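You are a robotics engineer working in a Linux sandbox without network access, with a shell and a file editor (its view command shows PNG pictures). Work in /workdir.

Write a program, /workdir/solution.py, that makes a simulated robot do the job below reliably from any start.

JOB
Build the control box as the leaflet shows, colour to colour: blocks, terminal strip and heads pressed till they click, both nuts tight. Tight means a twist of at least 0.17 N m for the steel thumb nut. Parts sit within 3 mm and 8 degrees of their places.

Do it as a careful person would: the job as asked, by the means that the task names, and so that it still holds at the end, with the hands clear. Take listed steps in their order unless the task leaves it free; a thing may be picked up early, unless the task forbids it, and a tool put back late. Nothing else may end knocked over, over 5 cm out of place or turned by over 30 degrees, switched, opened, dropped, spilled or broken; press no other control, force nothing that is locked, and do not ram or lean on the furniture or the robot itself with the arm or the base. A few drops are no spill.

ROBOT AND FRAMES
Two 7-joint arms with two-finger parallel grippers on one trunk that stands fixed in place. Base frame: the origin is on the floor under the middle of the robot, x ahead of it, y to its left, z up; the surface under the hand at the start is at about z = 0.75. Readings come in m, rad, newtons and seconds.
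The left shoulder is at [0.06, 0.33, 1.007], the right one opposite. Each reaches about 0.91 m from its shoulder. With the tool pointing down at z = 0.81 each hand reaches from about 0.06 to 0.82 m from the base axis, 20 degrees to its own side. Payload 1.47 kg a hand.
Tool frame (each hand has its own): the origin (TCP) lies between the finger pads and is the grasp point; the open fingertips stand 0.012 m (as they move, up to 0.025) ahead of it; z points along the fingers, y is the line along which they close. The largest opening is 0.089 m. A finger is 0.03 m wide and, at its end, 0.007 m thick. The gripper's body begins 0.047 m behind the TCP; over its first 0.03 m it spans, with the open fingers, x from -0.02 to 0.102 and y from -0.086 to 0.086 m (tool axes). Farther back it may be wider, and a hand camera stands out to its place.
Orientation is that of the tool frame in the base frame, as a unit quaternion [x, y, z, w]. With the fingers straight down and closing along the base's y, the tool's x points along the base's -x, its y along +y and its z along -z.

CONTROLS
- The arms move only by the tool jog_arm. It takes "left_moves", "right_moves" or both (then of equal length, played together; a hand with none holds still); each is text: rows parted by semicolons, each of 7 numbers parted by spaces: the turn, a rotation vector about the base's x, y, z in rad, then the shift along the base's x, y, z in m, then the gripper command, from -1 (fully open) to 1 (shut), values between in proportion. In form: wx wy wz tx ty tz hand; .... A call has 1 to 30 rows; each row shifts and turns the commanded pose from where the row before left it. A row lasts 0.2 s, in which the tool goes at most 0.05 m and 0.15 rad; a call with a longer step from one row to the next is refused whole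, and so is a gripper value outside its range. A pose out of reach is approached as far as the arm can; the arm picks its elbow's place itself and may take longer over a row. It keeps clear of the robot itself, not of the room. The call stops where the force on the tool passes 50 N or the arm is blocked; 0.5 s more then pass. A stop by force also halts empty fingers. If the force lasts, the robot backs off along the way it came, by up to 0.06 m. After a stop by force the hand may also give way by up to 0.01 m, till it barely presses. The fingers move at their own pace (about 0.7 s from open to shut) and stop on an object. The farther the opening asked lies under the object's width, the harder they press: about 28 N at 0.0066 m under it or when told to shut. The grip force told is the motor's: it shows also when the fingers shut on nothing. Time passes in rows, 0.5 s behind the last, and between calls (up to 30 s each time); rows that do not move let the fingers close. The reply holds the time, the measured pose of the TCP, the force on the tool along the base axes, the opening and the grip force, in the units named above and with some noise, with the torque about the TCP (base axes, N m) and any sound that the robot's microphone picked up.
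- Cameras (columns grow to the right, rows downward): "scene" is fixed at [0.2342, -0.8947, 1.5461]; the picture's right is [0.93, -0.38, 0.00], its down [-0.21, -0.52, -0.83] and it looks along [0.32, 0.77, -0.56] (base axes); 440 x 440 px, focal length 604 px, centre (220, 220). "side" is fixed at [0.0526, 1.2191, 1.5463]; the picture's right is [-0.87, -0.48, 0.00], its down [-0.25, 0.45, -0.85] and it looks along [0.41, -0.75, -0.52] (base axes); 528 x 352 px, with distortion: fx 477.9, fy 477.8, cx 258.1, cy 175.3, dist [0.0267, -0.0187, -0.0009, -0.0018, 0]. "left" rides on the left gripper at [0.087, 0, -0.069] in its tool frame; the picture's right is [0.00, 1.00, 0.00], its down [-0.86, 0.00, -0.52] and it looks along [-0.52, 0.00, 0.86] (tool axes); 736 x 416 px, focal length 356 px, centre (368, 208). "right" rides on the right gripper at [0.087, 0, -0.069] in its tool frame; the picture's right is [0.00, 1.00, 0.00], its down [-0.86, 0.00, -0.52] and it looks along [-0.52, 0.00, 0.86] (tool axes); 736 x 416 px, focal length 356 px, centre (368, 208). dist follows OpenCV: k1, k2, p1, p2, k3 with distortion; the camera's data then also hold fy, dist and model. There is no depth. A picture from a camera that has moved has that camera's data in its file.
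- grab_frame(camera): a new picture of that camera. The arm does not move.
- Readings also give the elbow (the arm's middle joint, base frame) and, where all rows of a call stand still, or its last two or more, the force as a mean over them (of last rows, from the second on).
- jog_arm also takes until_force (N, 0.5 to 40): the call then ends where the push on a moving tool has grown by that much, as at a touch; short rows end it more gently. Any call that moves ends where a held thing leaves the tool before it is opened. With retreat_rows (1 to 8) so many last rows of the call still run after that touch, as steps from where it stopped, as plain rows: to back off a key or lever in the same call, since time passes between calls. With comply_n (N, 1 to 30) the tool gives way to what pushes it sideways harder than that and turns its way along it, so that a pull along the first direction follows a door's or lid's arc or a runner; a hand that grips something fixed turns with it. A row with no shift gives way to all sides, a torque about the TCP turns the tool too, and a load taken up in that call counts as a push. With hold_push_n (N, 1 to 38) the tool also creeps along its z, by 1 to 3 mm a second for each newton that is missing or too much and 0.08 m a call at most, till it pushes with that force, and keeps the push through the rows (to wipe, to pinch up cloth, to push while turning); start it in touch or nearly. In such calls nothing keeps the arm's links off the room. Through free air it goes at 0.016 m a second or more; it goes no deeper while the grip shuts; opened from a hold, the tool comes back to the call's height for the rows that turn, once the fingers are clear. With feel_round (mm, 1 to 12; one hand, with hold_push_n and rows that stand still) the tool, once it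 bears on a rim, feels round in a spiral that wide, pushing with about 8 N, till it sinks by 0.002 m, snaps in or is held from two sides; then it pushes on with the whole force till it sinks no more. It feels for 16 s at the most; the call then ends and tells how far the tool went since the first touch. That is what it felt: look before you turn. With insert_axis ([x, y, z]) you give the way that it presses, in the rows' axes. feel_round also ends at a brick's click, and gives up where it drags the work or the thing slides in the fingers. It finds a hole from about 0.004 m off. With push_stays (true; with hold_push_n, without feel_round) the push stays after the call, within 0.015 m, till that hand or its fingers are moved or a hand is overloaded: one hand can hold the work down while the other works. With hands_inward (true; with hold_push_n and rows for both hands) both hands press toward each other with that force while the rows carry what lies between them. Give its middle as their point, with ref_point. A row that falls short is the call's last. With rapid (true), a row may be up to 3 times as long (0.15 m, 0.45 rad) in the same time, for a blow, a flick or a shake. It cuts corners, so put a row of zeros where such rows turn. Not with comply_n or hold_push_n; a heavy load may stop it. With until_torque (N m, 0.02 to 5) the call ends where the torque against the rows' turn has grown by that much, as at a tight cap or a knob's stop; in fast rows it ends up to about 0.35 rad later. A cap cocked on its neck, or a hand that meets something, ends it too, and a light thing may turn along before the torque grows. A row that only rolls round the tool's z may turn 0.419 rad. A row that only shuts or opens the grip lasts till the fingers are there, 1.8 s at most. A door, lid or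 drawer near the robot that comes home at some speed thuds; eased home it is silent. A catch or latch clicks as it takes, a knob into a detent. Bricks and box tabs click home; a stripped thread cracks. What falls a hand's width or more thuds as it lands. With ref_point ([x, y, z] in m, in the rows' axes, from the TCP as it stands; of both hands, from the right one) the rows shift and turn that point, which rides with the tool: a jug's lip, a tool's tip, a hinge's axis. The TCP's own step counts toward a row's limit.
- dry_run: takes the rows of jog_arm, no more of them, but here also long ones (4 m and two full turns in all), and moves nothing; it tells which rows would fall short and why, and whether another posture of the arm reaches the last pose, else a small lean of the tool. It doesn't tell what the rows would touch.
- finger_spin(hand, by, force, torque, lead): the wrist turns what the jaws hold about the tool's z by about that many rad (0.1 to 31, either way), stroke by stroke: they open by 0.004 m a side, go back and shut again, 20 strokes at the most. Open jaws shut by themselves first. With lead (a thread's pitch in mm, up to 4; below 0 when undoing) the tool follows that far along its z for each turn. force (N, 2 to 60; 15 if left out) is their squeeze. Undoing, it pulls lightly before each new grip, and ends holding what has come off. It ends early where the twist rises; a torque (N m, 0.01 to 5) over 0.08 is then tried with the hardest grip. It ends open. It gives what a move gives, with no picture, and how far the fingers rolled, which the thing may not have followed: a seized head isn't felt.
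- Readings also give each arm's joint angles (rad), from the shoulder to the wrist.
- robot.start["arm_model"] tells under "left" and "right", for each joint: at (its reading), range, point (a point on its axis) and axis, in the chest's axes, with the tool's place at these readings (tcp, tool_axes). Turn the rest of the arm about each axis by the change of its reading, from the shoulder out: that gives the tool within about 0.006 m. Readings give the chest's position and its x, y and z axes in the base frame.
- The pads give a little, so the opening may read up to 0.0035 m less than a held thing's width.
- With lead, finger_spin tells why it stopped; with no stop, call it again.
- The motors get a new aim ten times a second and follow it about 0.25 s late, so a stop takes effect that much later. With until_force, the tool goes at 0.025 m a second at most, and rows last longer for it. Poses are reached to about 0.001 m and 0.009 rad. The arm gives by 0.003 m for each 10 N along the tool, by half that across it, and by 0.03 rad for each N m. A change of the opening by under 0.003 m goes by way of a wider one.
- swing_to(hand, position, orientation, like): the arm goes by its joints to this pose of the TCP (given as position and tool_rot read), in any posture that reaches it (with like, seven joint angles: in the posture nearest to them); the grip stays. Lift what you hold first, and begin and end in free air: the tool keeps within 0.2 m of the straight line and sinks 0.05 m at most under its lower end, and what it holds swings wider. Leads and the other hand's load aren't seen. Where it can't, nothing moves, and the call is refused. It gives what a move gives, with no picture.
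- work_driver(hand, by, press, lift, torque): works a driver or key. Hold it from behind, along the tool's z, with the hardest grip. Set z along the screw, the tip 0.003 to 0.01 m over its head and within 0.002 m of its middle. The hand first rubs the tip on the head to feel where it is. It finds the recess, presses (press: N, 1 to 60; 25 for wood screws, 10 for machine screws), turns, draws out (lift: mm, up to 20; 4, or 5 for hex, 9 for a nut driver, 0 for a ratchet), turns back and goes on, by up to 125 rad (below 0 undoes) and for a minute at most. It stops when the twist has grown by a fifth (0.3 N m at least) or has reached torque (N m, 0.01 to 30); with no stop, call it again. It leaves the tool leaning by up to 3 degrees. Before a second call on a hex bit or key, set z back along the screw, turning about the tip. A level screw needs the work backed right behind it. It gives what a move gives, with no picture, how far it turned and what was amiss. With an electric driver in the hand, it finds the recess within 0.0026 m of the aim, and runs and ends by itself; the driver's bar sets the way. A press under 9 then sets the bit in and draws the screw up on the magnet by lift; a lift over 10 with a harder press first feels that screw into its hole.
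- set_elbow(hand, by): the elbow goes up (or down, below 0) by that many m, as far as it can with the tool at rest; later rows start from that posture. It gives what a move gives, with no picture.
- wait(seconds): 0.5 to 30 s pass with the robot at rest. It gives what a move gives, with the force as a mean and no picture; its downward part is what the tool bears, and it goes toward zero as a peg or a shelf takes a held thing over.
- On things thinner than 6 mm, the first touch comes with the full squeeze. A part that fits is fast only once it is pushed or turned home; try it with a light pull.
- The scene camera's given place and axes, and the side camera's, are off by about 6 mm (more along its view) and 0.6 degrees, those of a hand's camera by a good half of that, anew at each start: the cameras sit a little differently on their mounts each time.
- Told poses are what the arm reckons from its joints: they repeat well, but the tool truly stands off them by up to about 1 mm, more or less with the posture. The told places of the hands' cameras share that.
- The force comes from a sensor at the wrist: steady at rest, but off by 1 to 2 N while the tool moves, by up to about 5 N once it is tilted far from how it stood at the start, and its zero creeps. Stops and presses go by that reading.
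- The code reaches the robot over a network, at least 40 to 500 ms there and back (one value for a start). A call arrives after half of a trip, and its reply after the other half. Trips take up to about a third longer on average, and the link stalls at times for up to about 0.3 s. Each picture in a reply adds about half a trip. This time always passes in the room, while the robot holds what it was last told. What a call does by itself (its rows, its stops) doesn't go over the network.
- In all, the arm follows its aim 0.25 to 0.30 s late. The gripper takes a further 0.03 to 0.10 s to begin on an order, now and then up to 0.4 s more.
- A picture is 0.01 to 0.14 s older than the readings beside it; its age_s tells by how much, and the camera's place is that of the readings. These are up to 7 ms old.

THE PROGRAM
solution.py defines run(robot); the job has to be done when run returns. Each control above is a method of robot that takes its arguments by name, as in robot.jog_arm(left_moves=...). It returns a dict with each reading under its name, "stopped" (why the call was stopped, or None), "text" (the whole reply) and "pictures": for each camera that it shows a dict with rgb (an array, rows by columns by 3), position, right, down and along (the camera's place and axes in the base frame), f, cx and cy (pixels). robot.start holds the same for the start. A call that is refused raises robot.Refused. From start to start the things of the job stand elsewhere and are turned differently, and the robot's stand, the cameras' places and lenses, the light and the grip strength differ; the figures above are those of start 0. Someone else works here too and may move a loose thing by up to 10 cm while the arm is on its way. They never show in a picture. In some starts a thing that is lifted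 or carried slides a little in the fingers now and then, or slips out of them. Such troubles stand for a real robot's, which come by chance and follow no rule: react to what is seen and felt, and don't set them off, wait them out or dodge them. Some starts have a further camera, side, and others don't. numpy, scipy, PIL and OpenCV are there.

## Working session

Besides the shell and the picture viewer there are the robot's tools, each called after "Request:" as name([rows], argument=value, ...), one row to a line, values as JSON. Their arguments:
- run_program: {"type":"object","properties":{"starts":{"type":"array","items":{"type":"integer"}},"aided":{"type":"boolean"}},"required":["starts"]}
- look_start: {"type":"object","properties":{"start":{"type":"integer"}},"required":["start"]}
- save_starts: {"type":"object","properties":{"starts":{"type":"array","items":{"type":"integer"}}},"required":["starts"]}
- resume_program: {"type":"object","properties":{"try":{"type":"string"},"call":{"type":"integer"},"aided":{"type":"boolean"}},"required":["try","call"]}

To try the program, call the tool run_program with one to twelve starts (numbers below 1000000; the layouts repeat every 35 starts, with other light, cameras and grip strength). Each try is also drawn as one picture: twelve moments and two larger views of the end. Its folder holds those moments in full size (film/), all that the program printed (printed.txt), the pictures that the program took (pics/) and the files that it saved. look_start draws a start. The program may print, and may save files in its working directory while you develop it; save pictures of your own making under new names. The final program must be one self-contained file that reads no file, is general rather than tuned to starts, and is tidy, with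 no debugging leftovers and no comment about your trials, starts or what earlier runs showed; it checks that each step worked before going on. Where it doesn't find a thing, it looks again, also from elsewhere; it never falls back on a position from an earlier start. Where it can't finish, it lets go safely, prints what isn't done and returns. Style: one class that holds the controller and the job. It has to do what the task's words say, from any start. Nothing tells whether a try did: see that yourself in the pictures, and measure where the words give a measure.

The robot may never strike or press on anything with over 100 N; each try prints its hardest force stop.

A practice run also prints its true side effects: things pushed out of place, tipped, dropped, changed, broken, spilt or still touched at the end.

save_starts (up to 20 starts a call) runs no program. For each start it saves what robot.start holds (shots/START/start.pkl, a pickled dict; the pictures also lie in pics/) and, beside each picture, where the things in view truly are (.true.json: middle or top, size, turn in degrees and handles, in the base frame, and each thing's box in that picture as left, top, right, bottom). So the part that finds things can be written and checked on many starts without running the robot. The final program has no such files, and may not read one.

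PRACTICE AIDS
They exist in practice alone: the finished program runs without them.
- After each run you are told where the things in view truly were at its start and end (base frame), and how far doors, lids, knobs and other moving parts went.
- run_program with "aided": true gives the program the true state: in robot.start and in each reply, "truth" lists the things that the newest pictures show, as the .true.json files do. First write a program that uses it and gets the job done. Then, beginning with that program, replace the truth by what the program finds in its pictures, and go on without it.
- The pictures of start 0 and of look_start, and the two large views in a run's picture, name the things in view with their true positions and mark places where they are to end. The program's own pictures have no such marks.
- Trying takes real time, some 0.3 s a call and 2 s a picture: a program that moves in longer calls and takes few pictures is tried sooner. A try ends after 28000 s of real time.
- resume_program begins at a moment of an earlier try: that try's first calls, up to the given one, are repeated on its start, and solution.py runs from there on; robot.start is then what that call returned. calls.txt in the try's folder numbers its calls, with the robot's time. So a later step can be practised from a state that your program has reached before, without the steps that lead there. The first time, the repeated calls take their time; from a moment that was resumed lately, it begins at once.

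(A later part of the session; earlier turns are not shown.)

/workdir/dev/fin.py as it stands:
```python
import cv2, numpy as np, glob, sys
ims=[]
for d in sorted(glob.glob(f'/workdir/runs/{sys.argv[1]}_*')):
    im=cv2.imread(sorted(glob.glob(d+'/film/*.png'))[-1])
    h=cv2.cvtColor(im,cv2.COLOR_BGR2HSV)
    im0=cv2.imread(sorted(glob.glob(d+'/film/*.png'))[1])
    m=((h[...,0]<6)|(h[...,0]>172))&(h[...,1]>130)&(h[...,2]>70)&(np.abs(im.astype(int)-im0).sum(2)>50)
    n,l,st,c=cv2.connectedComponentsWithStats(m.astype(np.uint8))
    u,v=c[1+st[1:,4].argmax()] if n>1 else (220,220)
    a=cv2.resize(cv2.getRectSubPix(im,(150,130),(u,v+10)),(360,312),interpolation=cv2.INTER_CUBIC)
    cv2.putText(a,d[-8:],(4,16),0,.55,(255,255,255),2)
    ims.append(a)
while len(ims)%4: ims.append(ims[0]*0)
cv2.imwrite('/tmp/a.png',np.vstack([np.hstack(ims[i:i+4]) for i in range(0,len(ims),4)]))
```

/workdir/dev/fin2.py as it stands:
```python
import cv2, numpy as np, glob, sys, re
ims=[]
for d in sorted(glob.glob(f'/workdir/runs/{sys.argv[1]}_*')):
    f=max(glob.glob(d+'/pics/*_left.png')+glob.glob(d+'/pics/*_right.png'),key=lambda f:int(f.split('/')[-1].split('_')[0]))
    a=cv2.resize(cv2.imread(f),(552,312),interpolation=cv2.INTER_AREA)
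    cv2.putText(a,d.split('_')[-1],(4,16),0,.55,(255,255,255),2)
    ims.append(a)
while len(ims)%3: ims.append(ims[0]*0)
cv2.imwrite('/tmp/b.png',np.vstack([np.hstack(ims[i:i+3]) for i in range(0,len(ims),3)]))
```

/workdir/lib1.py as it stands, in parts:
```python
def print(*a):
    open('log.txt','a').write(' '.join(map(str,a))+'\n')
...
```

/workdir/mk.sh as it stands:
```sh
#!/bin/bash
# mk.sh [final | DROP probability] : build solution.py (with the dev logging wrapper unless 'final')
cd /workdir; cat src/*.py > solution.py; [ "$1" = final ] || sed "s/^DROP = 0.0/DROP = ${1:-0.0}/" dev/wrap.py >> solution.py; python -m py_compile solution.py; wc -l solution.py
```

Request:
run_program(starts=[300,301,302,303,304,305,306,307,308,309,310,311])

```text
start 300: the program ran to its end; ended at 1372 s after 729 calls; force stops 0; side effects: none; picture: runs/049_start300/film.png
truly, at the start (base frame, m): control box base middle [0.519, -0.03, 0.781], turned -89.0 degrees; cable gland middle [0.345, 0.268, 0.758], turned 57.0 degrees; control box cover middle [0.453, 0.267, 0.775], turned 85.0 degrees; button collar middle [0.596, -0.227, 0.755], turned -145.0 degrees; plunger middle [0.48, -0.222, 0.77], turned -107.0 degrees; button collar middle [0.694, -0.435, 0.755], turned -32.0 degrees; plunger middle [0.602, -0.057, 0.77], turned 42.0 degrees; button collar middle [0.619, -0.11, 0.755], turned -90.0 degrees; pilot lamp middle [0.41, -0.203, 0.77], turned 131.0 degrees; contact block middle [0.696, 0.218, 0.768], turned 176.0 degrees; contact block middle [0.371, 0.201, 0.768], turned -110.0 degrees; contact block middle [0.338, -0.111, 0.768], turned 69.0 degrees; terminal strip middle [0.34, 0.032, 0.766], turned 71.0 degrees; steel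 thumb nut middle [0.564, -0.307, 0.757], turned -154.0 degrees; steel thumb nut middle [0.666, -0.294, 0.757], turned -178.0 degrees; stop mushroom middle [0.406, -0.089, 0.767], turned 124.0 degrees
truly, at the end (base frame, m): control box base middle [0.516, -0.03, 0.781], turned -89.0 degrees; cable gland middle [0.518, -0.16, 0.765], turned -89.0 degrees; control box cover middle [0.516, -0.03, 0.799], turned -90.0 degrees; button collar middle [0.516, 0.022, 0.809], turned -100.0 degrees; plunger middle [0.516, 0.022, 0.814], turned -93.0 degrees; button collar middle [0.515, -0.03, 0.809], turned 45.0 degrees; plunger middle [0.515, -0.03, 0.814], turned 76.0 degrees; button collar middle [0.517, -0.082, 0.809], turned 0.0 degrees; pilot lamp middle [0.517, -0.082, 0.814], turned 147.0 degrees; contact block middle [0.515, 0.022, 0.776], turned -89.0 degrees; contact block middle [0.516, -0.03, 0.776], turned -89.0 degrees; contact block middle [0.517, -0.082, 0.776], turned 91.0 degrees; terminal strip middle [0.516, -0.057, 0.775], turned 92.0 degrees; steel thumb nut middle [0.515, 0.067, 0.811], turned -116.0 degrees; steel thumb nut middle [0.517, -0.127, 0.811], turned -141.0 degrees; stop mushroom middle [0.515, 0.022, 0.832], turned 110.0 degrees
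Trying again, as the plunger slipped out of the fingers.
The control box is built.

start 301: the program ran to its end; ended at 1298 s after 718 calls; force stops 0; side effects: none; picture: runs/049_start301/film.png
truly, at the start (base frame, m): control box base middle [0.539, 0.059, 0.781], turned -149.0 degrees; cable gland middle [0.61, 0.22, 0.758], turned -126.0 degrees; control box cover middle [0.695, 0.32, 0.775], turned -90.0 degrees; button collar middle [0.727, 0.087, 0.755], turned -84.0 degrees; plunger middle [0.472, -0.097, 0.77], turned 45.0 degrees; button collar middle [0.452, -0.183, 0.755], turned -106.0 degrees; plunger middle [0.516, -0.082, 0.77], turned -118.0 degrees; button collar middle [0.663, -0.242, 0.755], turned 56.0 degrees; pilot lamp middle [0.437, -0.059, 0.77], turned 77.0 degrees; contact block middle [0.681, -0.071, 0.768], turned 95.0 degrees; contact block middle [0.785, 0.282, 0.768], turned 137.0 degrees; contact block middle [0.559, 0.327, 0.768], turned 114.0 degrees; terminal strip middle [0.496, 0.25, 0.766], turned -144.0 degrees; steel thumb nut middle [0.572, -0.267, 0.757], turned -179.0 degrees; steel thumb nut middle [0.719, 0.004, 0.757], turned -117.0 degrees; stop mushroom middle [0.541, -0.189, 0.767], turned -41.0 degrees
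truly, at the end (base frame, m): control box base middle [0.537, 0.059, 0.781], turned -151.0 degrees; cable gland middle [0.424, -0.003, 0.765], turned -151.0 degrees; control box cover middle [0.538, 0.058, 0.799], turned -151.0 degrees; button collar middle [0.493, 0.033, 0.809], turned -86.0 degrees; plunger middle [0.583, 0.083, 0.814], turned 58.0 degrees; button collar middle [0.583, 0.082, 0.809], turned -47.0 degrees; plunger middle [0.538, 0.058, 0.814], turned -109.0 degrees; button collar middle [0.538, 0.058, 0.809], turned 87.0 degrees; pilot lamp middle [0.492, 0.032, 0.814], turned 104.0 degrees; contact block middle [0.583, 0.084, 0.776], turned 29.0 degrees; contact block middle [0.537, 0.059, 0.776], turned 29.0 degrees; contact block middle [0.491, 0.034, 0.776], turned -151.0 degrees; terminal strip middle [0.514, 0.046, 0.774], turned -151.0 degrees; steel thumb nut middle [0.622, 0.105, 0.811], turned -126.0 degrees; steel thumb nut middle [0.452, 0.012, 0.811], turned -110.0 degrees; stop mushroom middle [0.583, 0.083, 0.832], turned -13.0 degrees
The control box is built.

start 302: the program ran to its end; ended at 1379 s after 705 calls; force stops 0; side effects: none; picture: runs/049_start302/film.png
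truly, at the start (base frame, m): control box base middle [0.394, 0.136, 0.781], turned 178.0 degrees; cable gland middle [0.563, 0.372, 0.758], turned 6.0 degrees; control box cover middle [0.495, 0.562, 0.775], turned -169.0 degrees; button collar middle [0.531, -0.038, 0.755], turned 16.0 degrees; plunger middle [0.382, 0.21, 0.77], turned -174.0 degrees; button collar middle [0.422, 0.033, 0.755], turned 148.0 degrees; plunger middle [0.365, -0.229, 0.77], turned -137.0 degrees; button collar middle [0.298, -0.113, 0.755], turned -141.0 degrees; pilot lamp middle [0.363, -0.189, 0.77], turned 85.0 degrees; contact block middle [0.54, 0.421, 0.768], turned 12.0 degrees; contact block middle [0.562, 0.132, 0.768], turned 76.0 degrees; contact block middle [0.289, 0.267, 0.768], turned -85.0 degrees; terminal strip middle [0.453, 0.212, 0.766], turned -41.0 degrees; steel thumb nut middle [0.467, -0.23, 0.757], turned -82.0 degrees; steel thumb nut middle [0.563, -0.13, 0.757], turned 6.0 degrees; stop mushroom middle [0.343, 0.058, 0.767], turned 34.0 degrees
truly, at the end (base frame, m): control box base middle [0.394, 0.137, 0.781], turned 177.0 degrees; cable gland middle [0.265, 0.142, 0.765], turned 177.0 degrees; control box cover middle [0.395, 0.137, 0.799], turned 177.0 degrees; button collar middle [0.344, 0.138, 0.809], turned 58.0 degrees; plunger middle [0.395, 0.137, 0.814], turned -178.0 degrees; button collar middle [0.396, 0.137, 0.809], turned -170.0 degrees; plunger middle [0.447, 0.134, 0.814], turned -110.0 degrees; button collar middle [0.448, 0.134, 0.809], turned -111.0 degrees; pilot lamp middle [0.343, 0.139, 0.814], turned 111.0 degrees; contact block middle [0.446, 0.135, 0.776], turned -3.0 degrees; contact block middle [0.394, 0.137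, 0.776], turned -3.0 degrees; contact block middle [0.342, 0.139, 0.776], turned 177.0 degrees; terminal strip middle [0.368, 0.138, 0.774], turned -3.0 degrees; steel thumb nut middle [0.491, 0.133, 0.811], turned -56.0 degrees; steel thumb nut middle [0.297, 0.141, 0.811], turned -38.0 degrees; stop mushroom middle [0.447, 0.134, 0.832], turned 83.0 degrees
Trying again, as the thumb nut slipped out of the fingers.
The control box is built.

start 303: the program ran to its end; ended at 1105 s after 659 calls; force stops 0; side effects: none; picture: runs/049_start303/film.png
truly, at the start (base frame, m): control box base middle [0.556, 0.016, 0.781], turned 176.0 degrees; cable gland middle [0.505, 0.201, 0.758], turned 69.0 degrees; control box cover middle [0.682, 0.241, 0.775], turned -82.0 degrees; button collar middle [0.477, -0.251, 0.755], turned 20.0 degrees; plunger middle [0.421, -0.248, 0.77], turned 158.0 degrees; button collar middle [0.673, -0.186, 0.755], turned 14.0 degrees; plunger middle [0.574, -0.278, 0.77], turned 117.0 degrees; button collar middle [0.646, -0.436, 0.755], turned 19.0 degrees; pilot lamp middle [0.815, -0.471, 0.77], turned -164.0 degrees; contact block middle [0.481, 0.132, 0.768], turned -9.0 degrees; contact block middle [0.519, -0.19, 0.768], turned -115.0 degrees; contact block middle [0.502, -0.055, 0.768], turned -134.0 degrees; terminal strip middle [0.886, 0.107, 0.766], turned -2.0 degrees; steel thumb nut middle [0.611, -0.094, 0.757], turned 49.0 degrees; steel thumb nut middle [0.625, -0.368, 0.757], turned -112.0 degrees; stop mushroom middle [0.579, -0.193, 0.767], turned -20.0 degrees
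truly, at the end (base frame, m): control box base middle [0.557, 0.014, 0.781], turned 176.0 degrees; cable gland middle [0.428, 0.023, 0.765], turned 176.0 degrees; control box cover middle [0.558, 0.013, 0.799], turned 176.0 degrees; button collar middle [0.558, 0.014, 0.809], turned 32.0 degrees; plunger middle [0.61, 0.01, 0.814], turned 170.0 degrees; button collar middle [0.61, 0.01, 0.809], turned 25.0 degrees; plunger middle [0.558, 0.013, 0.814], turned 162.0 degrees; button collar middle [0.507, 0.017, 0.809], turned 61.0 degrees; pilot lamp middle [0.506, 0.016, 0.814], turned -111.0 degrees; contact block middle [0.609, 0.011, 0.776], turned -4.0 degrees; contact block middle [0.557, 0.014, 0.776], turned -3.0 degrees; contact block middle [0.505, 0.017, 0.776], turned 176.0 degrees; terminal strip middle [0.531, 0.016, 0.774], turned -3.0 degrees; steel thumb nut middle [0.654, 0.008, 0.811], turned 38.0 degrees; steel thumb nut middle [0.461, 0.02, 0.811], turned -109.0 degrees; stop mushroom middle [0.609, 0.01, 0.832], turned -8.0 degrees
The control box is built.

start 304: the program ran to its end; ended at 1303 s after 713 calls; force stops 0; side effects: none; picture: runs/049_start304/film.png
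truly, at the start (base frame, m): control box base middle [0.606, -0.063, 0.781], turned 30.0 degrees; cable gland middle [0.502, 0.257, 0.758], turned 71.0 degrees; control box cover middle [0.77, 0.385, 0.775], turned -1.0 degrees; button collar middle [0.437, -0.16, 0.755], turned 148.0 degrees; plunger middle [0.47, 0.172, 0.77], turned -72.0 degrees; button collar middle [0.517, -0.203, 0.755], turned -36.0 degrees; plunger middle [0.439, -0.062, 0.77], turned 83.0 degrees; button collar middle [0.671, -0.243, 0.755], turned 22.0 degrees; pilot lamp middle [0.386, -0.043, 0.77], turned -119.0 degrees; contact block middle [0.556, 0.206, 0.768], turned 67.0 degrees; contact block middle [0.375, 0.282, 0.768], turned -164.0 degrees; contact block middle [0.675, 0.236, 0.768], turned -118.0 degrees; terminal strip middle [0.617, 0.181, 0.766], turned 14.0 degrees; steel thumb nut middle [0.544, 0.058, 0.757], turned -70.0 degrees; steel thumb nut middle [0.472, 0.059, 0.757], turned -55.0 degrees; stop mushroom middle [0.692, -0.41, 0.767], turned 150.0 degrees
truly, at the end (base frame, m): control box base middle [0.566, -0.092, 0.781], turned -50.0 degrees; cable gland middle [0.648, -0.192, 0.765], turned -50.0 degrees; control box cover middle [0.567, -0.093, 0.799], turned -51.0 degrees; button collar middle [0.534, -0.053, 0.809], turned 98.0 degrees; plunger middle [0.567, -0.093, 0.814], turned -95.0 degrees; button collar middle [0.6, -0.133, 0.809], turned 34.0 degrees; plunger middle [0.534, -0.053, 0.814], turned 80.0 degrees; button collar middle [0.567, -0.093, 0.809], turned 32.0 degrees; pilot lamp middle [0.6, -0.133, 0.814], turned -140.0 degrees; contact block middle [0.533, -0.052, 0.776], turned -51.0 degrees; contact block middle [0.566, -0.092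, 0.776], turned 130.0 degrees; contact block middle [0.599, -0.132, 0.776], turned -50.0 degrees; terminal strip middle [0.583, -0.112, 0.774], turned -50.0 degrees; steel thumb nut middle [0.504, -0.018, 0.811], turned -161.0 degrees; steel thumb nut middle [0.628, -0.167, 0.811], turned 170.0 degrees; stop mushroom middle [0.534, -0.053, 0.832], turned 174.0 degrees
Trying again, as the fingers did not get hold of the blue block.
Trying again, as the thumb nut slipped out of the fingers.
The control box is built.

start 305: the program ran to its end; ended at 1439 s after 745 calls; force stops 0; side effects: none; picture: runs/049_start305/film.png
truly, at the start (base frame, m): control box base middle [0.627, 0.15, 0.781], turned 89.0 degrees; cable gland middle [0.68, 0.311, 0.758], turned -29.0 degrees; control box cover middle [0.433, 0.446, 0.775], turned -88.0 degrees; button collar middle [0.674, -0.059, 0.755], turned -157.0 degrees; plunger middle [0.499, -0.181, 0.77], turned 150.0 degrees; button collar middle [0.582, -0.118, 0.755], turned -170.0 degrees; plunger middle [0.71, -0.221, 0.77], turned 16.0 degrees; button collar middle [0.76, 0.158, 0.755], turned 69.0 degrees; pilot lamp middle [0.709, 0.02, 0.77], turned -93.0 degrees; contact block middle [0.515, 0.526, 0.768], turned -50.0 degrees; contact block middle [0.775, 0.291, 0.768], turned -126.0 degrees; contact block middle [0.743, 0.228, 0.768], turned -46.0 degrees; terminal strip middle [0.511, 0.301, 0.766], turned 158.0 degrees; steel thumb nut middle [0.503, 0.374, 0.757], turned -111.0 degrees; steel thumb nut middle [0.522, 0.123, 0.757], turned 0.0 degrees; stop mushroom middle [0.518, 0.003, 0.767], turned -84.0 degrees
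truly, at the end (base frame, m): control box base middle [0.621, 0.155, 0.781], turned 87.0 degrees; cable gland middle [0.628, 0.284, 0.765], turned 87.0 degrees; control box cover middle [0.621, 0.156, 0.799], turned 87.0 degrees; button collar middle [0.622, 0.156, 0.809], turned 156.0 degrees; plunger middle [0.62, 0.104, 0.814], turned 174.0 degrees; button collar middle [0.619, 0.103, 0.809], turned 172.0 degrees; plunger middle [0.621, 0.156, 0.814], turned 44.0 degrees; button collar middle [0.624, 0.207, 0.809], turned 6.0 degrees; pilot lamp middle [0.624, 0.207, 0.814], turned -66.0 degrees; contact block middle [0.619, 0.103, 0.776], turned -93.0 degrees; contact block middle [0.621, 0.155, 0.776], turned -93.0 degrees; contact block middle [0.624, 0.207, 0.776], turned -93.0 degrees; terminal strip middle [0.622, 0.181, 0.774], turned 88.0 degrees; steel thumb nut middle [0.617, 0.058, 0.811], turned -132.0 degrees; steel thumb nut middle [0.626, 0.252, 0.811], turned 50.0 degrees; stop mushroom middle [0.619, 0.104, 0.832], turned -72.0 degrees
Trying again, as the fingers lost the nut.
The control box is built.

start 306: the program ran to its end; ended at 1386 s after 728 calls; force stops 0; side effects: none; picture: runs/049_start306/film.png
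truly, at the start (base frame, m): control box base middle [0.641, 0.164, 0.781], turned -94.0 degrees; cable gland middle [0.506, 0.365, 0.758], turned 169.0 degrees; control box cover middle [0.699, 0.455, 0.775], turned -88.0 degrees; button collar middle [0.508, -0.141, 0.755], turned 119.0 degrees; plunger middle [0.754, -0.058, 0.77], turned 92.0 degrees; button collar middle [0.723, 0.039, 0.755], turned -108.0 degrees; plunger middle [0.513, 0.214, 0.77], turned 73.0 degrees; button collar middle [0.839, -0.159, 0.755], turned -40.0 degrees; pilot lamp middle [0.68, -0.11, 0.77], turned -150.0 degrees; contact block middle [0.73, 0.138, 0.768], turned -86.0 degrees; contact block middle [0.476, 0.319, 0.768], turned 168.0 degrees; contact block middle [0.495, 0.168, 0.768], turned -3.0 degrees; terminal strip middle [0.741, 0.264, 0.766], turned 63.0 degrees; steel thumb nut middle [0.782, 0.129, 0.757], turned 170.0 degrees; steel thumb nut middle [0.494, -0.056, 0.757], turned -19.0 degrees; stop mushroom middle [0.676, -0.171, 0.767], turned 61.0 degrees
truly, at the end (base frame, m): control box base middle [0.641, 0.161, 0.781], turned -94.0 degrees; cable gland middle [0.633, 0.032, 0.765], turned -94.0 degrees; control box cover middle [0.642, 0.161, 0.799], turned -94.0 degrees; button collar middle [0.646, 0.212, 0.809], turned 101.0 degrees; plunger middle [0.642, 0.161, 0.814], turned 120.0 degrees; button collar middle [0.642, 0.16, 0.809], turned -141.0 degrees; plunger middle [0.645, 0.213, 0.814], turned 69.0 degrees; button collar middle [0.639, 0.109, 0.809], turned -62.0 degrees; pilot lamp middle [0.639, 0.109, 0.814], turned -140.0 degrees; contact block middle [0.645, 0.213, 0.776], turned -94.0 degrees; contact block middle [0.641, 0.161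, 0.776], turned 87.0 degrees; contact block middle [0.638, 0.109, 0.776], turned -94.0 degrees; terminal strip middle [0.64, 0.135, 0.774], turned -93.0 degrees; steel thumb nut middle [0.635, 0.065, 0.811], turned 84.0 degrees; steel thumb nut middle [0.647, 0.258, 0.811], turned -125.0 degrees; stop mushroom middle [0.645, 0.213, 0.832], turned 83.0 degrees
The control box is built.

start 307: the program ran to its end; ended at 1253 s after 713 calls; force stops 0; side effects: none; picture: runs/049_start307/film.png
truly, at the start (base frame, m): control box base middle [0.521, 0.102, 0.781], turned -82.0 degrees; cable gland middle [0.541, 0.398, 0.758], turned 56.0 degrees; control box cover middle [0.662, 0.435, 0.775], turned -117.0 degrees; button collar middle [0.495, -0.212, 0.755], turned 116.0 degrees; plunger middle [0.646, 0.167, 0.77], turned 138.0 degrees; button collar middle [0.802, -0.184, 0.755], turned 103.0 degrees; plunger middle [0.417, -0.141, 0.77], turned -130.0 degrees; button collar middle [0.729, -0.022, 0.755], turned -173.0 degrees; pilot lamp middle [0.549, -0.338, 0.77], turned 126.0 degrees; contact block middle [0.413, 0.445, 0.768], turned 117.0 degrees; contact block middle [0.512, 0.315, 0.768], turned 150.0 degrees; contact block middle [0.397, 0.267, 0.768], turned 25.0 degrees; terminal strip middle [0.628, 0.258, 0.766], turned 159.0 degrees; steel thumb nut middle [0.561, -0.068, 0.757], turned -100.0 degrees; steel thumb nut middle [0.418, 0.058, 0.757], turned 150.0 degrees; stop mushroom middle [0.628, 0.114, 0.767], turned -89.0 degrees
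truly, at the end (base frame, m): control box base middle [0.522, 0.1, 0.781], turned -83.0 degrees; cable gland middle [0.539, -0.028, 0.765], turned -83.0 degrees; control box cover middle [0.522, 0.1, 0.799], turned -83.0 degrees; button collar middle [0.516, 0.151, 0.809], turned 108.0 degrees; plunger middle [0.522, 0.1, 0.814], turned 129.0 degrees; button collar middle [0.521, 0.1, 0.809], turned 159.0 degrees; plunger middle [0.515, 0.151, 0.814], turned -109.0 degrees; button collar middle [0.529, 0.049, 0.809], turned 104.0 degrees; pilot lamp middle [0.529, 0.048, 0.814], turned 163.0 degrees; contact block middle [0.515, 0.152, 0.776], turned 97.0 degrees; contact block middle [0.522, 0.1, 0.776], turned 98.0 degrees; contact block middle [0.528, 0.048, 0.776], turned -82.0 degrees; terminal strip middle [0.525, 0.074, 0.774], turned 97.0 degrees; steel thumb nut middle [0.509, 0.196, 0.811], turned 141.0 degrees; steel thumb nut middle [0.534, 0.004, 0.811], turned 136.0 degrees; stop mushroom middle [0.515, 0.151, 0.832], turned -97.0 degrees
Trying again, as the thumb nut slipped out of the fingers.
Trying again, as the collar slipped out of the fingers.
The control box is built.

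start 308: the program ran to its end; ended at 1233 s after 714 calls; force stops 0; side effects: none; picture: runs/049_start308/film.png
truly, at the start (base frame, m): control box base middle [0.565, -0.023, 0.781], turned 86.0 degrees; cable gland middle [0.461, 0.198, 0.758], turned -4.0 degrees; control box cover middle [0.466, 0.382, 0.775], turned -114.0 degrees; button collar middle [0.477, -0.272, 0.755], turned 1.0 degrees; plunger middle [0.421, -0.095, 0.77], turned -127.0 degrees; button collar middle [0.515, -0.401, 0.755], turned -102.0 degrees; plunger middle [0.628, -0.088, 0.77], turned 169.0 degrees; button collar middle [0.585, -0.392, 0.755], turned 9.0 degrees; pilot lamp middle [0.629, -0.27, 0.77], turned -155.0 degrees; contact block middle [0.485, 0.024, 0.768], turned -24.0 degrees; contact block middle [0.635, 0.025, 0.768], turned -176.0 degrees; contact block middle [0.463, 0.122, 0.768], turned -115.0 degrees; terminal strip middle [0.574, 0.167, 0.766], turned 130.0 degrees; steel thumb nut middle [0.554, -0.239, 0.757], turned -168.0 degrees; steel thumb nut middle [0.493, -0.327, 0.757], turned 42.0 degrees; stop mushroom middle [0.677, -0.134, 0.767], turned -114.0 degrees
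truly, at the end (base frame, m): control box base middle [0.566, -0.024, 0.781], turned 85.0 degrees; cable gland middle [0.578, 0.105, 0.765], turned 85.0 degrees; control box cover middle [0.567, -0.025, 0.799], turned 85.0 degrees; button collar middle [0.567, -0.025, 0.809], turned 40.0 degrees; plunger middle [0.562, -0.076, 0.814], turned -132.0 degrees; button collar middle [0.572, 0.028, 0.809], turned -31.0 degrees; plunger middle [0.567, -0.024, 0.814], turned 176.0 degrees; button collar middle [0.562, -0.076, 0.809], turned 64.0 degrees; pilot lamp middle [0.571, 0.027, 0.814], turned -113.0 degrees; contact block middle [0.561, -0.076, 0.776], turned 85.0 degrees; contact block middle [0.566, -0.024, 0.776], turned 85.0 degrees; contact block middle [0.571, 0.028, 0.776], turned -96.0 degrees; terminal strip middle [0.568, 0.002, 0.774], turned 85.0 degrees; steel thumb nut middle [0.557, -0.12, 0.811], turned -151.0 degrees; steel thumb nut middle [0.575, 0.073, 0.811], turned 104.0 degrees; stop mushroom middle [0.562, -0.076, 0.832], turned -104.0 degrees
Trying again, as the cable gland does not sit in its place.
The control box is built.

start 309: the program ran to its end; ended at 1230 s after 731 calls; force stops 0; side effects: none; picture: runs/049_start309/film.png
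truly, at the start (base frame, m): control box base middle [0.305, 0.072, 0.781], turned 103.0 degrees; cable gland middle [0.385, 0.321, 0.758], turned -122.0 degrees; control box cover middle [0.411, 0.404, 0.775], turned 175.0 degrees; button collar middle [0.472, 0.106, 0.755], turned -87.0 degrees; plunger middle [0.653, -0.3, 0.77], turned 57.0 degrees; button collar middle [0.355, -0.371, 0.755], turned -52.0 degrees; plunger middle [0.272, -0.34, 0.77], turned -35.0 degrees; button collar middle [0.572, -0.245, 0.755], turned 17.0 degrees; pilot lamp middle [0.491, -0.186, 0.77], turned -157.0 degrees; contact block middle [0.533, 0.184, 0.768], turned 54.0 degrees; contact block middle [0.255, 0.337, 0.768], turned 133.0 degrees; contact block middle [0.463, 0.178, 0.768], turned -174.0 degrees; terminal strip middle [0.299, 0.282, 0.766], turned -3.0 degrees; steel thumb nut middle [0.541, 0.01, 0.757], turned -62.0 degrees; steel thumb nut middle [0.297, -0.117, 0.757], turned -178.0 degrees; stop mushroom middle [0.448, -0.136, 0.767], turned -174.0 degrees
truly, at the end (base frame, m): control box base middle [0.305, 0.071, 0.781], turned 103.0 degrees; cable gland middle [0.278, 0.197, 0.765], turned 103.0 degrees; control box cover middle [0.305, 0.07, 0.799], turned 103.0 degrees; button collar middle [0.317, 0.019, 0.809], turned -105.0 degrees; plunger middle [0.305, 0.07, 0.814], turned 98.0 degrees; button collar middle [0.305, 0.07, 0.809], turned 36.0 degrees; button collar middle [0.294, 0.121, 0.809], turned 105.0 degrees; pilot lamp middle [0.294, 0.121, 0.814], turned -97.0 degrees; contact block middle [0.317, 0.02, 0.776], turned 103.0 degrees; contact block middle [0.305, 0.071, 0.776], turned 103.0 degrees; contact block middle [0.294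, 0.122, 0.776], turned -77.0 degrees; terminal strip middle [0.3, 0.096, 0.774], turned -78.0 degrees; steel thumb nut middle [0.284, 0.165, 0.811], turned -74.0 degrees; steel thumb nut middle [0.326, -0.024, 0.811], turned 32.0 degrees; stop mushroom middle [0.316, 0.02, 0.832], turned -147.0 degrees; start button head middle [0.305, 0.07, 0.828], turned 57.0 degrees
The control box is built.

start 310: the program ran to its end; ended at 1119 s after 652 calls; force stops 0; side effects: none; picture: runs/049_start310/film.png
truly, at the start (base frame, m): control box base middle [0.532, 0.096, 0.781], turned 90.0 degrees; cable gland middle [0.474, 0.262, 0.758], turned -175.0 degrees; control box cover middle [0.669, 0.382, 0.775], turned 179.0 degrees; button collar middle [0.663, -0.276, 0.755], turned 127.0 degrees; plunger middle [0.408, 0.257, 0.77], turned -55.0 degrees; button collar middle [0.504, -0.157, 0.755], turned 105.0 degrees; plunger middle [0.449, 0.028, 0.77], turned 12.0 degrees; button collar middle [0.67, -0.202, 0.755], turned -162.0 degrees; pilot lamp middle [0.641, 0.022, 0.77], turned -21.0 degrees; contact block middle [0.453, 0.181, 0.768], turned -65.0 degrees; contact block middle [0.625, 0.191, 0.768], turned 97.0 degrees; contact block middle [0.56, -0.094, 0.768], turned -29.0 degrees; terminal strip middle [0.471, 0.32, 0.766], turned -50.0 degrees; steel thumb nut middle [0.489, -0.294, 0.757], turned -26.0 degrees; steel thumb nut middle [0.42, -0.022, 0.757], turned 8.0 degrees; stop mushroom middle [0.62, -0.378, 0.767], turned 96.0 degrees
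truly, at the end (base frame, m): control box base middle [0.53, 0.096, 0.781], turned 90.0 degrees; cable gland middle [0.53, 0.225, 0.765], turned 90.0 degrees; control box cover middle [0.53, 0.095, 0.799], turned 90.0 degrees; button collar middle [0.53, 0.044, 0.809], turned -173.0 degrees; plunger middle [0.53, 0.043, 0.814], turned -71.0 degrees; button collar middle [0.53, 0.095, 0.809], turned 150.0 degrees; plunger middle [0.529, 0.095, 0.814], turned 11.0 degrees; button collar middle [0.53, 0.148, 0.809], turned -103.0 degrees; pilot lamp middle [0.53, 0.148, 0.814], turned -35.0 degrees; contact block middle [0.53, 0.044, 0.776], turned -91.0 degrees; contact block middle [0.53, 0.096, 0.776], turned 90.0 degrees; contact block middle [0.53, 0.148, 0.776], turned -90.0 degrees; terminal strip middle [0.53, 0.122, 0.774], turned -90.0 degrees; steel thumb nut middle [0.531, 0.193, 0.811], turned 12.0 degrees; steel thumb nut middle [0.53, -0.001, 0.811], turned 1.0 degrees; stop mushroom middle [0.53, 0.043, 0.832], turned 141.0 degrees
The control box is built.

start 311: the program ran to its end; ended at 1506 s after 763 calls; force stops 0; side effects: none; picture: runs/049_start311/film.png
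truly, at the start (base frame, m): control box base middle [0.66, 0.079, 0.781], turned 11.0 degrees; cable gland middle [0.631, 0.324, 0.758], turned -114.0 degrees; control box cover middle [0.783, 0.281, 0.775], turned -109.0 degrees; button collar middle [0.827, 0.031, 0.755], turned -41.0 degrees; plunger middle [0.611, -0.103, 0.77], turned 1.0 degrees; button collar middle [0.711, -0.116, 0.755], turned -115.0 degrees; plunger middle [0.546, -0.014, 0.77], turned -4.0 degrees; button collar middle [0.904, -0.313, 0.755], turned 72.0 degrees; pilot lamp middle [0.73, -0.002, 0.77], turned -177.0 degrees; contact block middle [0.655, 0.17, 0.768], turned 1.0 degrees; contact block middle [0.57, 0.271, 0.768], turned 121.0 degrees; contact block middle [0.572, 0.214, 0.768], turned 89.0 degrees; terminal strip middle [0.535, 0.159, 0.766], turned 88.0 degrees; steel thumb nut middle [0.572, -0.244, 0.757], turned 59.0 degrees; steel thumb nut middle [0.721, -0.26, 0.757], turned -165.0 degrees; stop mushroom middle [0.655, -0.256, 0.767], turned 72.0 degrees
truly, at the end (base frame, m): control box base middle [0.5, -0.168, 0.781], turned -90.0 degrees; cable gland middle [0.499, -0.298, 0.765], turned -90.0 degrees; control box cover middle [0.5, -0.169, 0.799], turned -90.0 degrees; button collar middle [0.501, -0.169, 0.809], turned -44.0 degrees; plunger middle [0.501, -0.169, 0.814], turned 3.0 degrees; button collar middle [0.501, -0.116, 0.809], turned -70.0 degrees; plunger middle [0.501, -0.117, 0.814], turned -4.0 degrees; button collar middle [0.501, -0.22, 0.809], turned 147.0 degrees; pilot lamp middle [0.5, -0.221, 0.814], turned 168.0 degrees; contact block middle [0.5, -0.116, 0.776], turned -90.0 degrees; contact block middle [0.5, -0.168, 0.776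], turned 90.0 degrees; contact block middle [0.499, -0.22, 0.776], turned 90.0 degrees; terminal strip middle [0.5, -0.194, 0.774], turned 89.0 degrees; steel thumb nut middle [0.499, -0.265, 0.811], turned -57.0 degrees; steel thumb nut middle [0.5, -0.071, 0.811], turned -124.0 degrees; stop mushroom middle [0.501, -0.117, 0.832], turned 103.0 degrees
Trying again, as there is no way to let go of the cable gland as it is held.
The control box is built.
```

```bash
cd /workdir; python dev/fin2.py 049; python dev/fin.py 049
```

```text
(no output)
```

View /tmp/b.png

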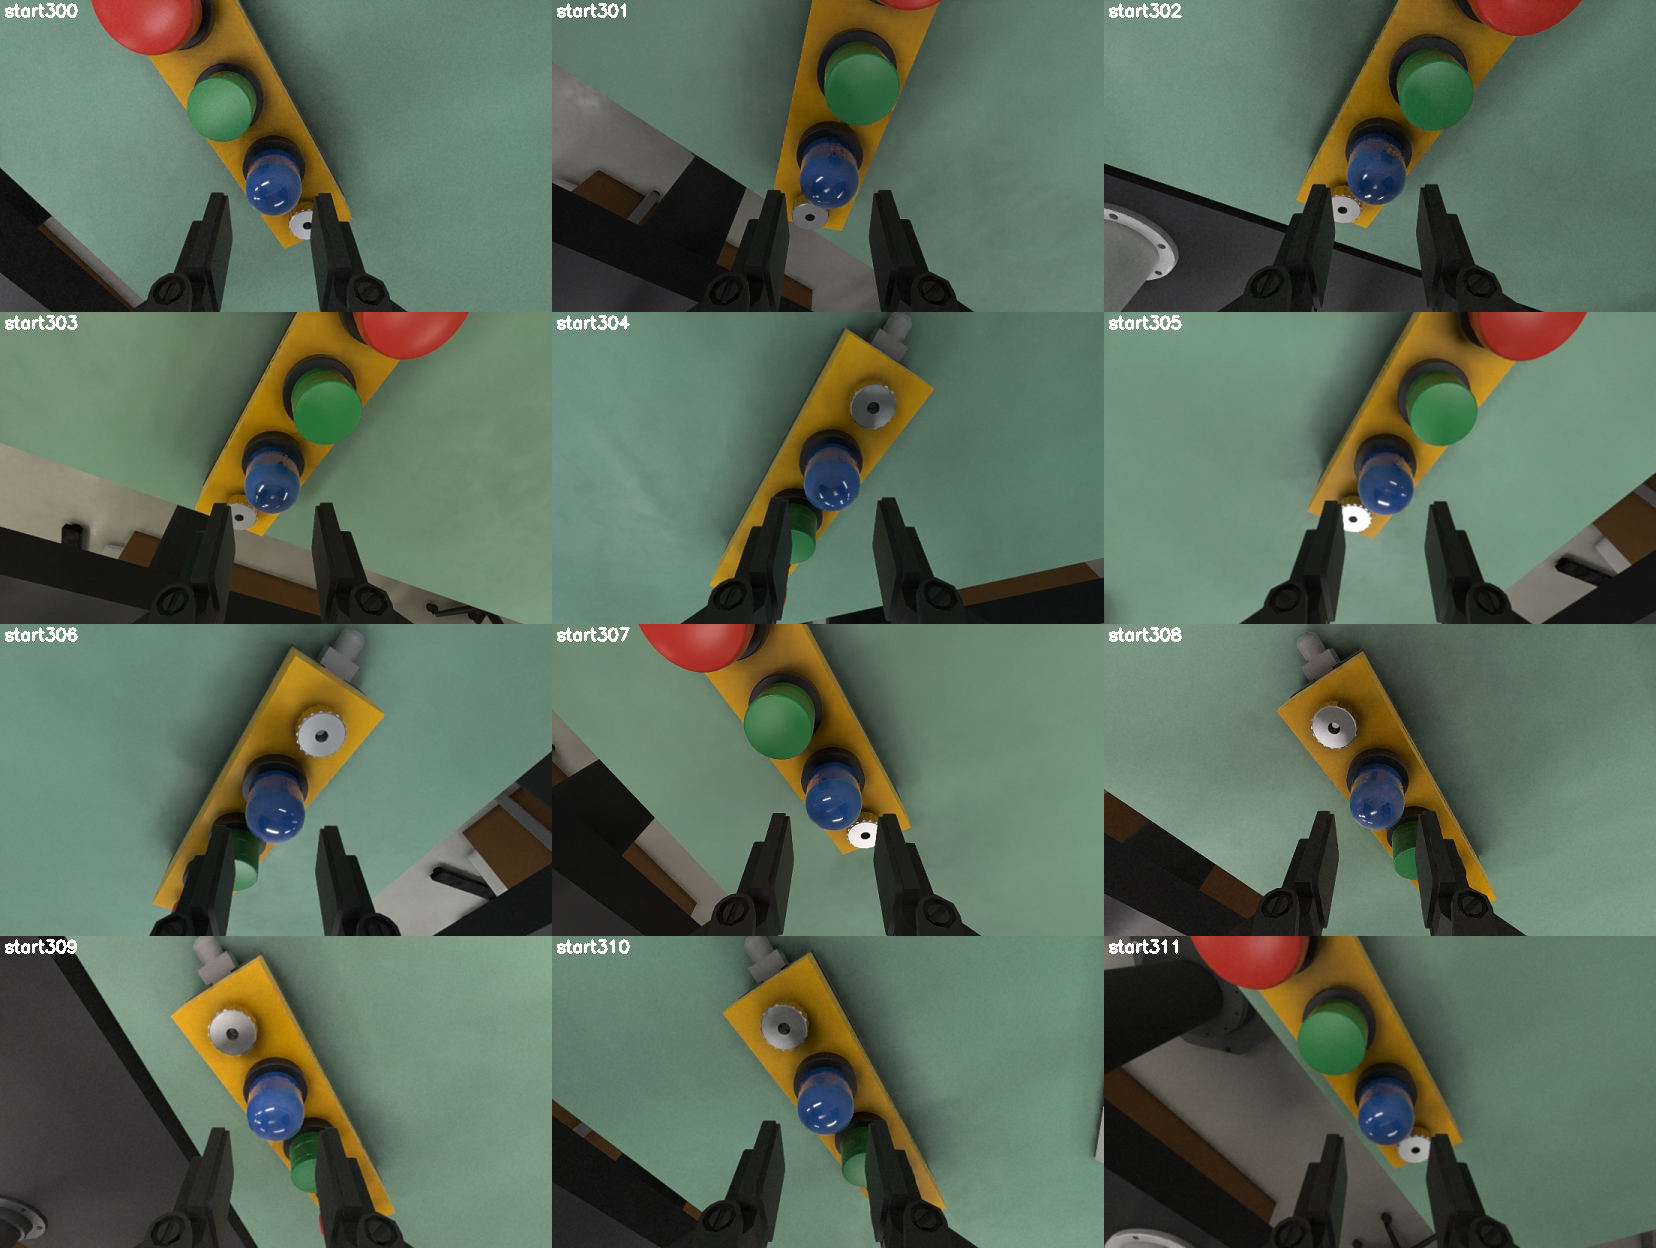

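View /tmp/a.png

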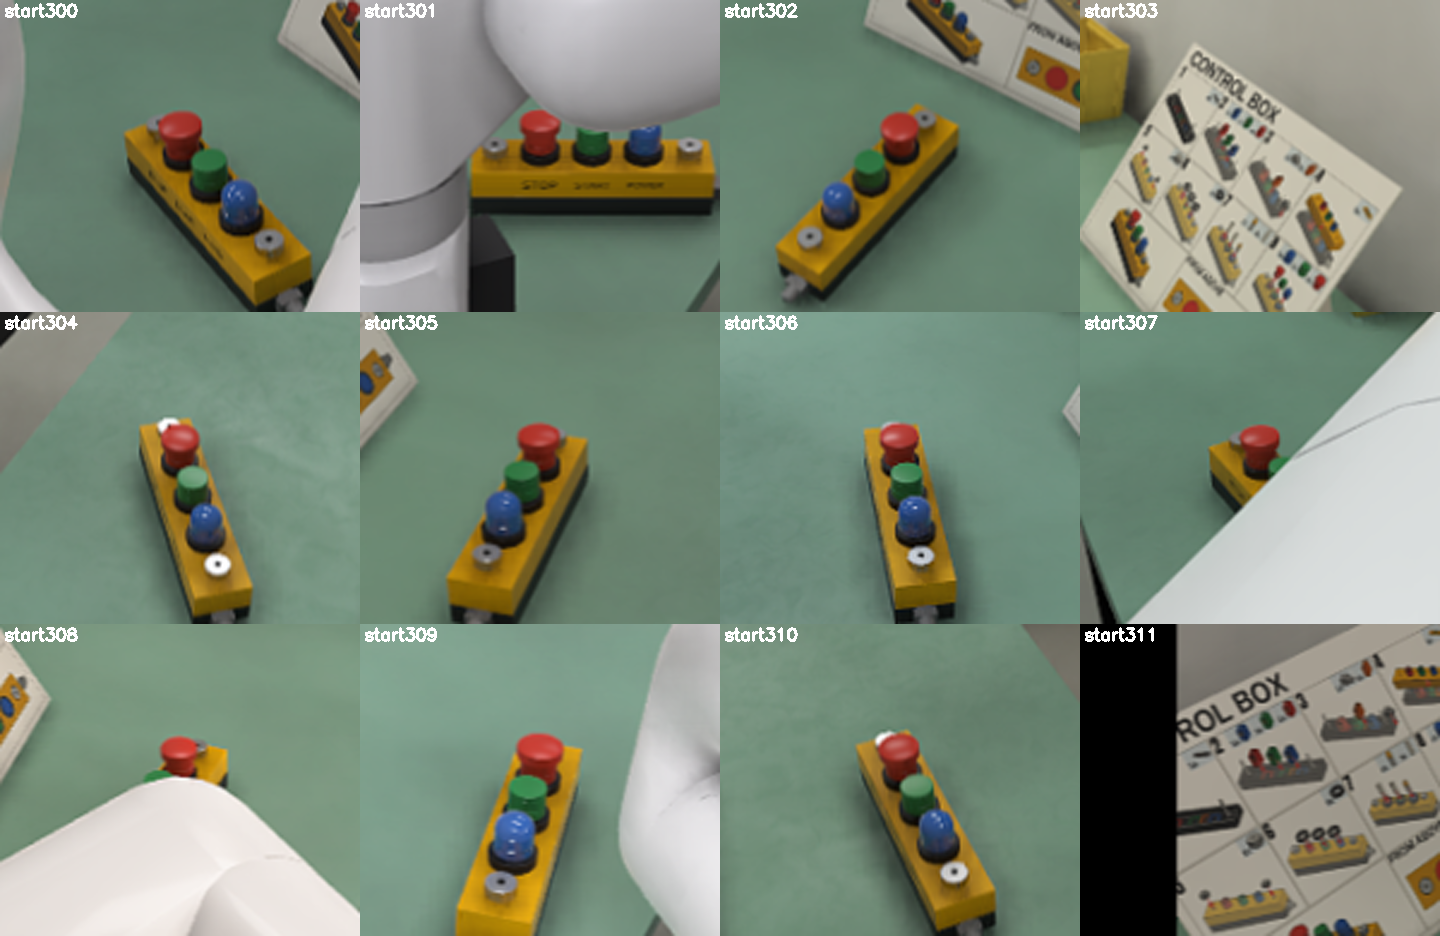

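```bash
cd /workdir && python - <<'E'
import re
for s in (305,308,309):
    L=[l.split() for l in open(f'runs/049_start{s}/calls.txt')]
    print(s,''.join({'jog_arm':'.','wait':'','grab_frame':'[%s]'%l[0],'finger_spin':'S','swing_to':'W'}.get(l[3],'?') for l in L if len(l)>3))
E
ls runs/049_start309/pics/*.png | wc -l;  ls runs/049_start309/pics/ | grep png | tail -32 | tr '\n' ' '
```

```text
305 .W.W.[7].[10].[13].[16].[19].[22].[25].[28].W.[33].[36].[39].[42].[45].[48].[51].[54].W.W..[62]....[68]..[72]......[80]..[84]....[90]..[94]........[104]..[108]....[114]..[118]........[128]..[132]....[138]..[142].......[151]..[155]....[161]..[165]......[173]..[177].....[184]..[188]......[196]..[200]....[206]..[210]...........[223]..[227]..[231]...[236].W..[242]....[248]......[256]..[260]..[264]...[269]..[273]....[279]..[283]........................................................................S...S...S...S...S...S...S...S...S.[391].W...[398]....[404]..[408].............................................................................S...S...S...S...S...S...S...S.[517]..[521]....[527]..[531]......[539]..[543]....[549]..[553]......[561]..[565]....[571]..[575]......[583]..[587]....[593]..[597]......[605].W..[611]....[617]..[621]......[629].W..[635]....[641]..[645].....[652]..[656]....[662]..[666].........[677].W..[683]....[689]..[693].......[702]..[706]....[712]......W..[723]....[729]..[733]........[743].W
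308 .W.W.[7].[10].[13].[16].[19].[22].[25].[28].W.[33].[36].[39].[42].[45].[48].[51].[54].W..[60]....[66]..[70]........[80]..[84]....[90]..[94]........[104]..[108]....[114]..[118].....[125]..[129]....[135]..[139].......[148]........[158]........[168].[171].[174]..[178]..[182]..[186].W..[192].W..[198]....[204]..[208].....[215].W..[221]....[227]..[231]......[239]..[243]....[249]..[253]......[261].W..[267]....[273]..[277]........................................................................S...S...S...S...S...S...S...S...S.[385]..[389]....[395]..[399].......................................................................S...S...S...S...S...S...S...S.[502]..[506]....[512]..[516].....[523]..[527]....[533]..[537]......[545]..[549]....[555]..[559]........[569]..[573]....[579]..[583].......[592]..[596]....[602]..[606]........[616]..[620]....[626]..[630]........[640]..[644]....[650]..[654].........[665]..[669]....[675]..[679]......[687]..[691]....[697]..[701].........[712].W
309 .W.W.[7].[10].[13].[16].[19].[22].[25].[28].W.[33].[36].[39].[42].[45].[48].[51].[54].W.[59].[62].[65].[68].[71].[74].[77].[80].[83].[86].[89].[92].W.[97].[100].[103].[106].[109].[112].[115].[118].[121].[124].[127].[130].W...[137]....[143]..[147]......[155].W..[161]....[167]..[171]........[181]..[185]....[191]..[195]......[203].W..[209]....[215]..[219]........[229]..[233]....[239]..[243].........[254]..[258]....[264]..[268]......[276]..[280]....[286]..[290]........................................................................S...S...S...S...S...S...S...S...S...S...S.[406]..[410]....[416]..[420].............................................................................S...S...S...S...S...S...S...S.[529]..[533]....[539]..[543]......[551].W..[557]....[563]..[567].....[574]..[578]....[584]..[588].....[595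]..[599]....[605]..[609].......[618]..[622]....[628]..[632]......[640]..[644]....[650]..[654]......[662]..[666]....[672]..[676]......[684]..[688]....[694]..[698].......[707]..[711]....[717]..[721]......[729].W
112
611_right.png 617_right.png 621_right.png 628_right.png 632_right.png 639_right.png 643_right.png 650_right.png 654_right.png 660_right.png 664_right.png 674_right.png 678_right.png 684_right.png 688_right.png 696_right.png 700_right.png 706_right.png 711_right.png 719_right.png 723_right.png 729_right.png 733_right.png 741_right.png 745_right.png 752_right.png 756_right.png 765_right.png 769_right.png 775_right.png 779_right.png 787_right.png 
```

```bash
cd /workdir && cat > dev/pp.py <<'E'
# pp.py RUN_startN:call,call ... -> /tmp/b.png hand pictures of those calls
import sys,glob,cv2,numpy as np
ims=[]
for a in sys.argv[1:]:
    run,cs=a.split(':')
    g=[int(l.split()[0]) for l in open(f'/workdir/runs/{run}/calls.txt') if 'grab_frame' in l]
    P=sorted([f for f in glob.glob(f'/workdir/runs/{run}/pics/*.png') if not f.split('/')[-1].startswith('000')],key=lambda f:int(f.split('/')[-1].split('_')[0]))
    assert len(P)==len(g),(len(P),len(g))
    for c in cs.split(','):
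        im=cv2.imread(P[g.index(int(c))])[:360,168:568].copy();cv2.putText(im,run[-3:]+' #'+c,(4,16),0,.55,(255,255,255),2);ims.append(im)
while len(ims)%4: ims.append(ims[0]*0)
cv2.imwrite('/tmp/b.png',np.vstack([np.hstack(ims[i:i+4]) for i in range(0,len(ims),4)]))
E
python dev/pp.py 049_start305:206,210,223,227 049_start308:135,139,148,158,168,178 049_start309:618,640; sed -n 208,223p runs/049_start305/calls.txt
```

```text
208 354.0 s jog_arm
209 355.1 s wait
210 355.3 s grab_frame
211 356.7 s jog_arm
212 357.8 s jog_arm
213 358.9 s jog_arm
214 360.6 s jog_arm
215 362.3 s jog_arm
216 363.7 s jog_arm
217 364.6 s jog_arm
218 367.2 s jog_arm
219 368.6 s jog_arm
220 370.1 s jog_arm
221 373.6 s jog_arm
222 374.8 s wait
223 375.0 s grab_frame
```

View /tmp/b.png

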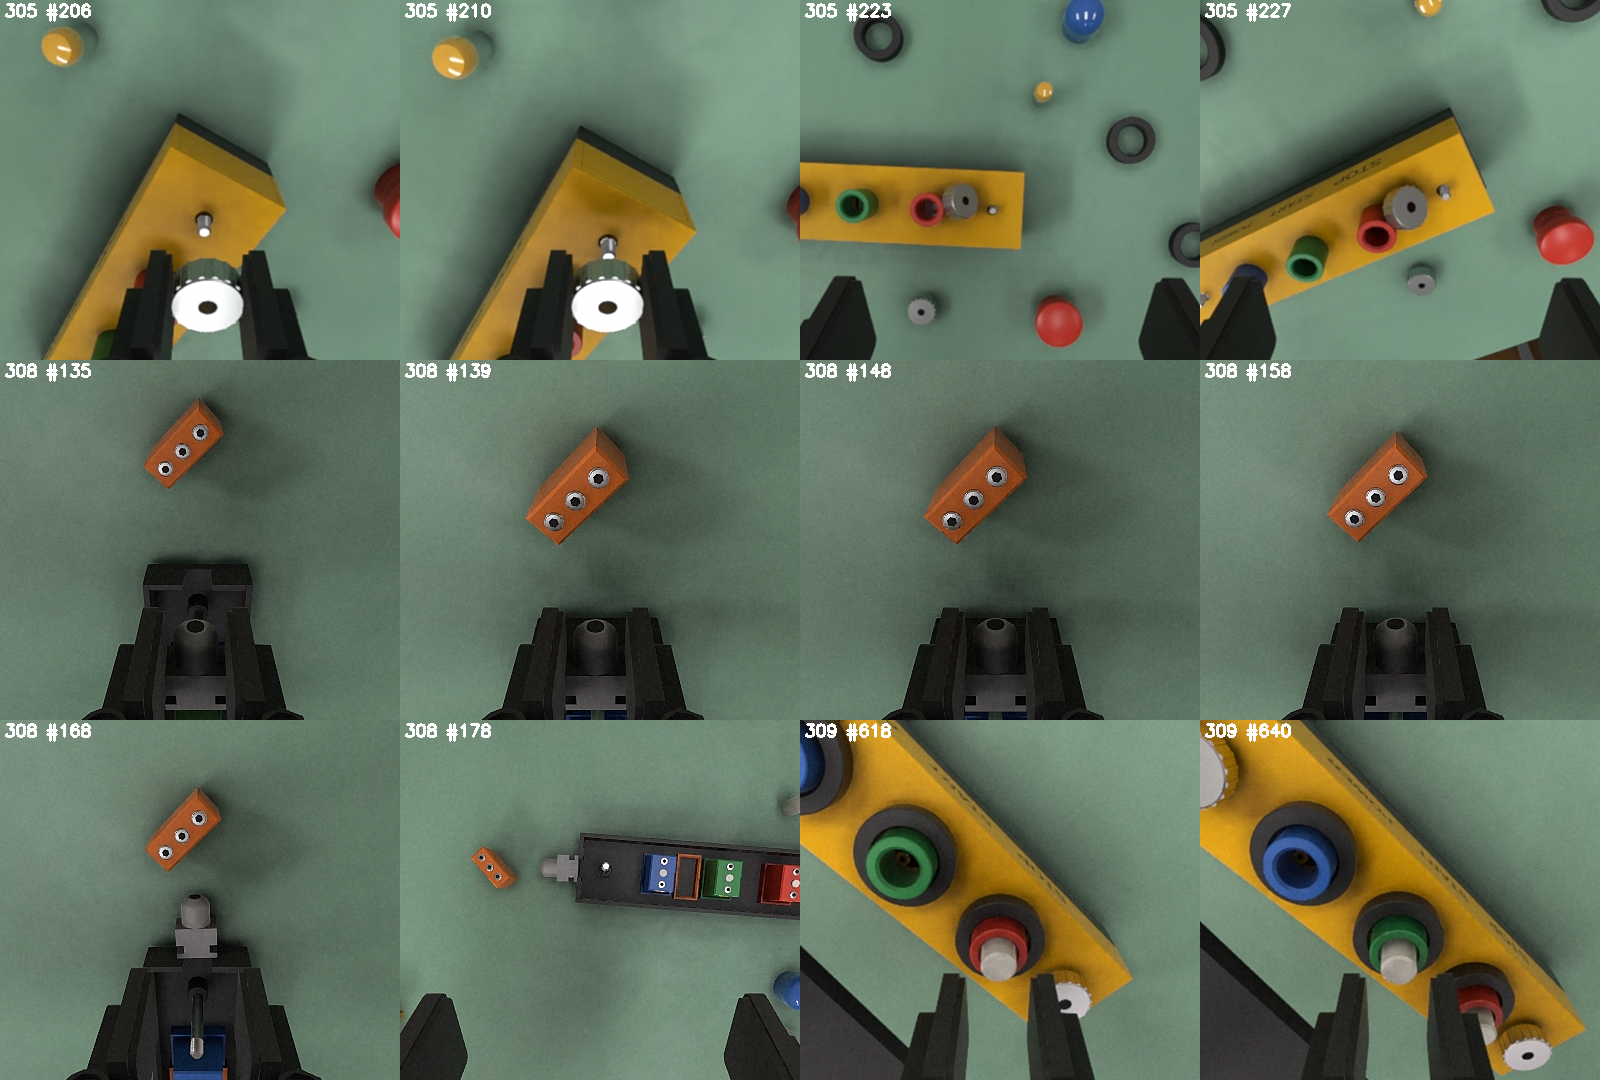

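```bash
cd /workdir && ./mk.sh
```

```text
1948 solution.py
```

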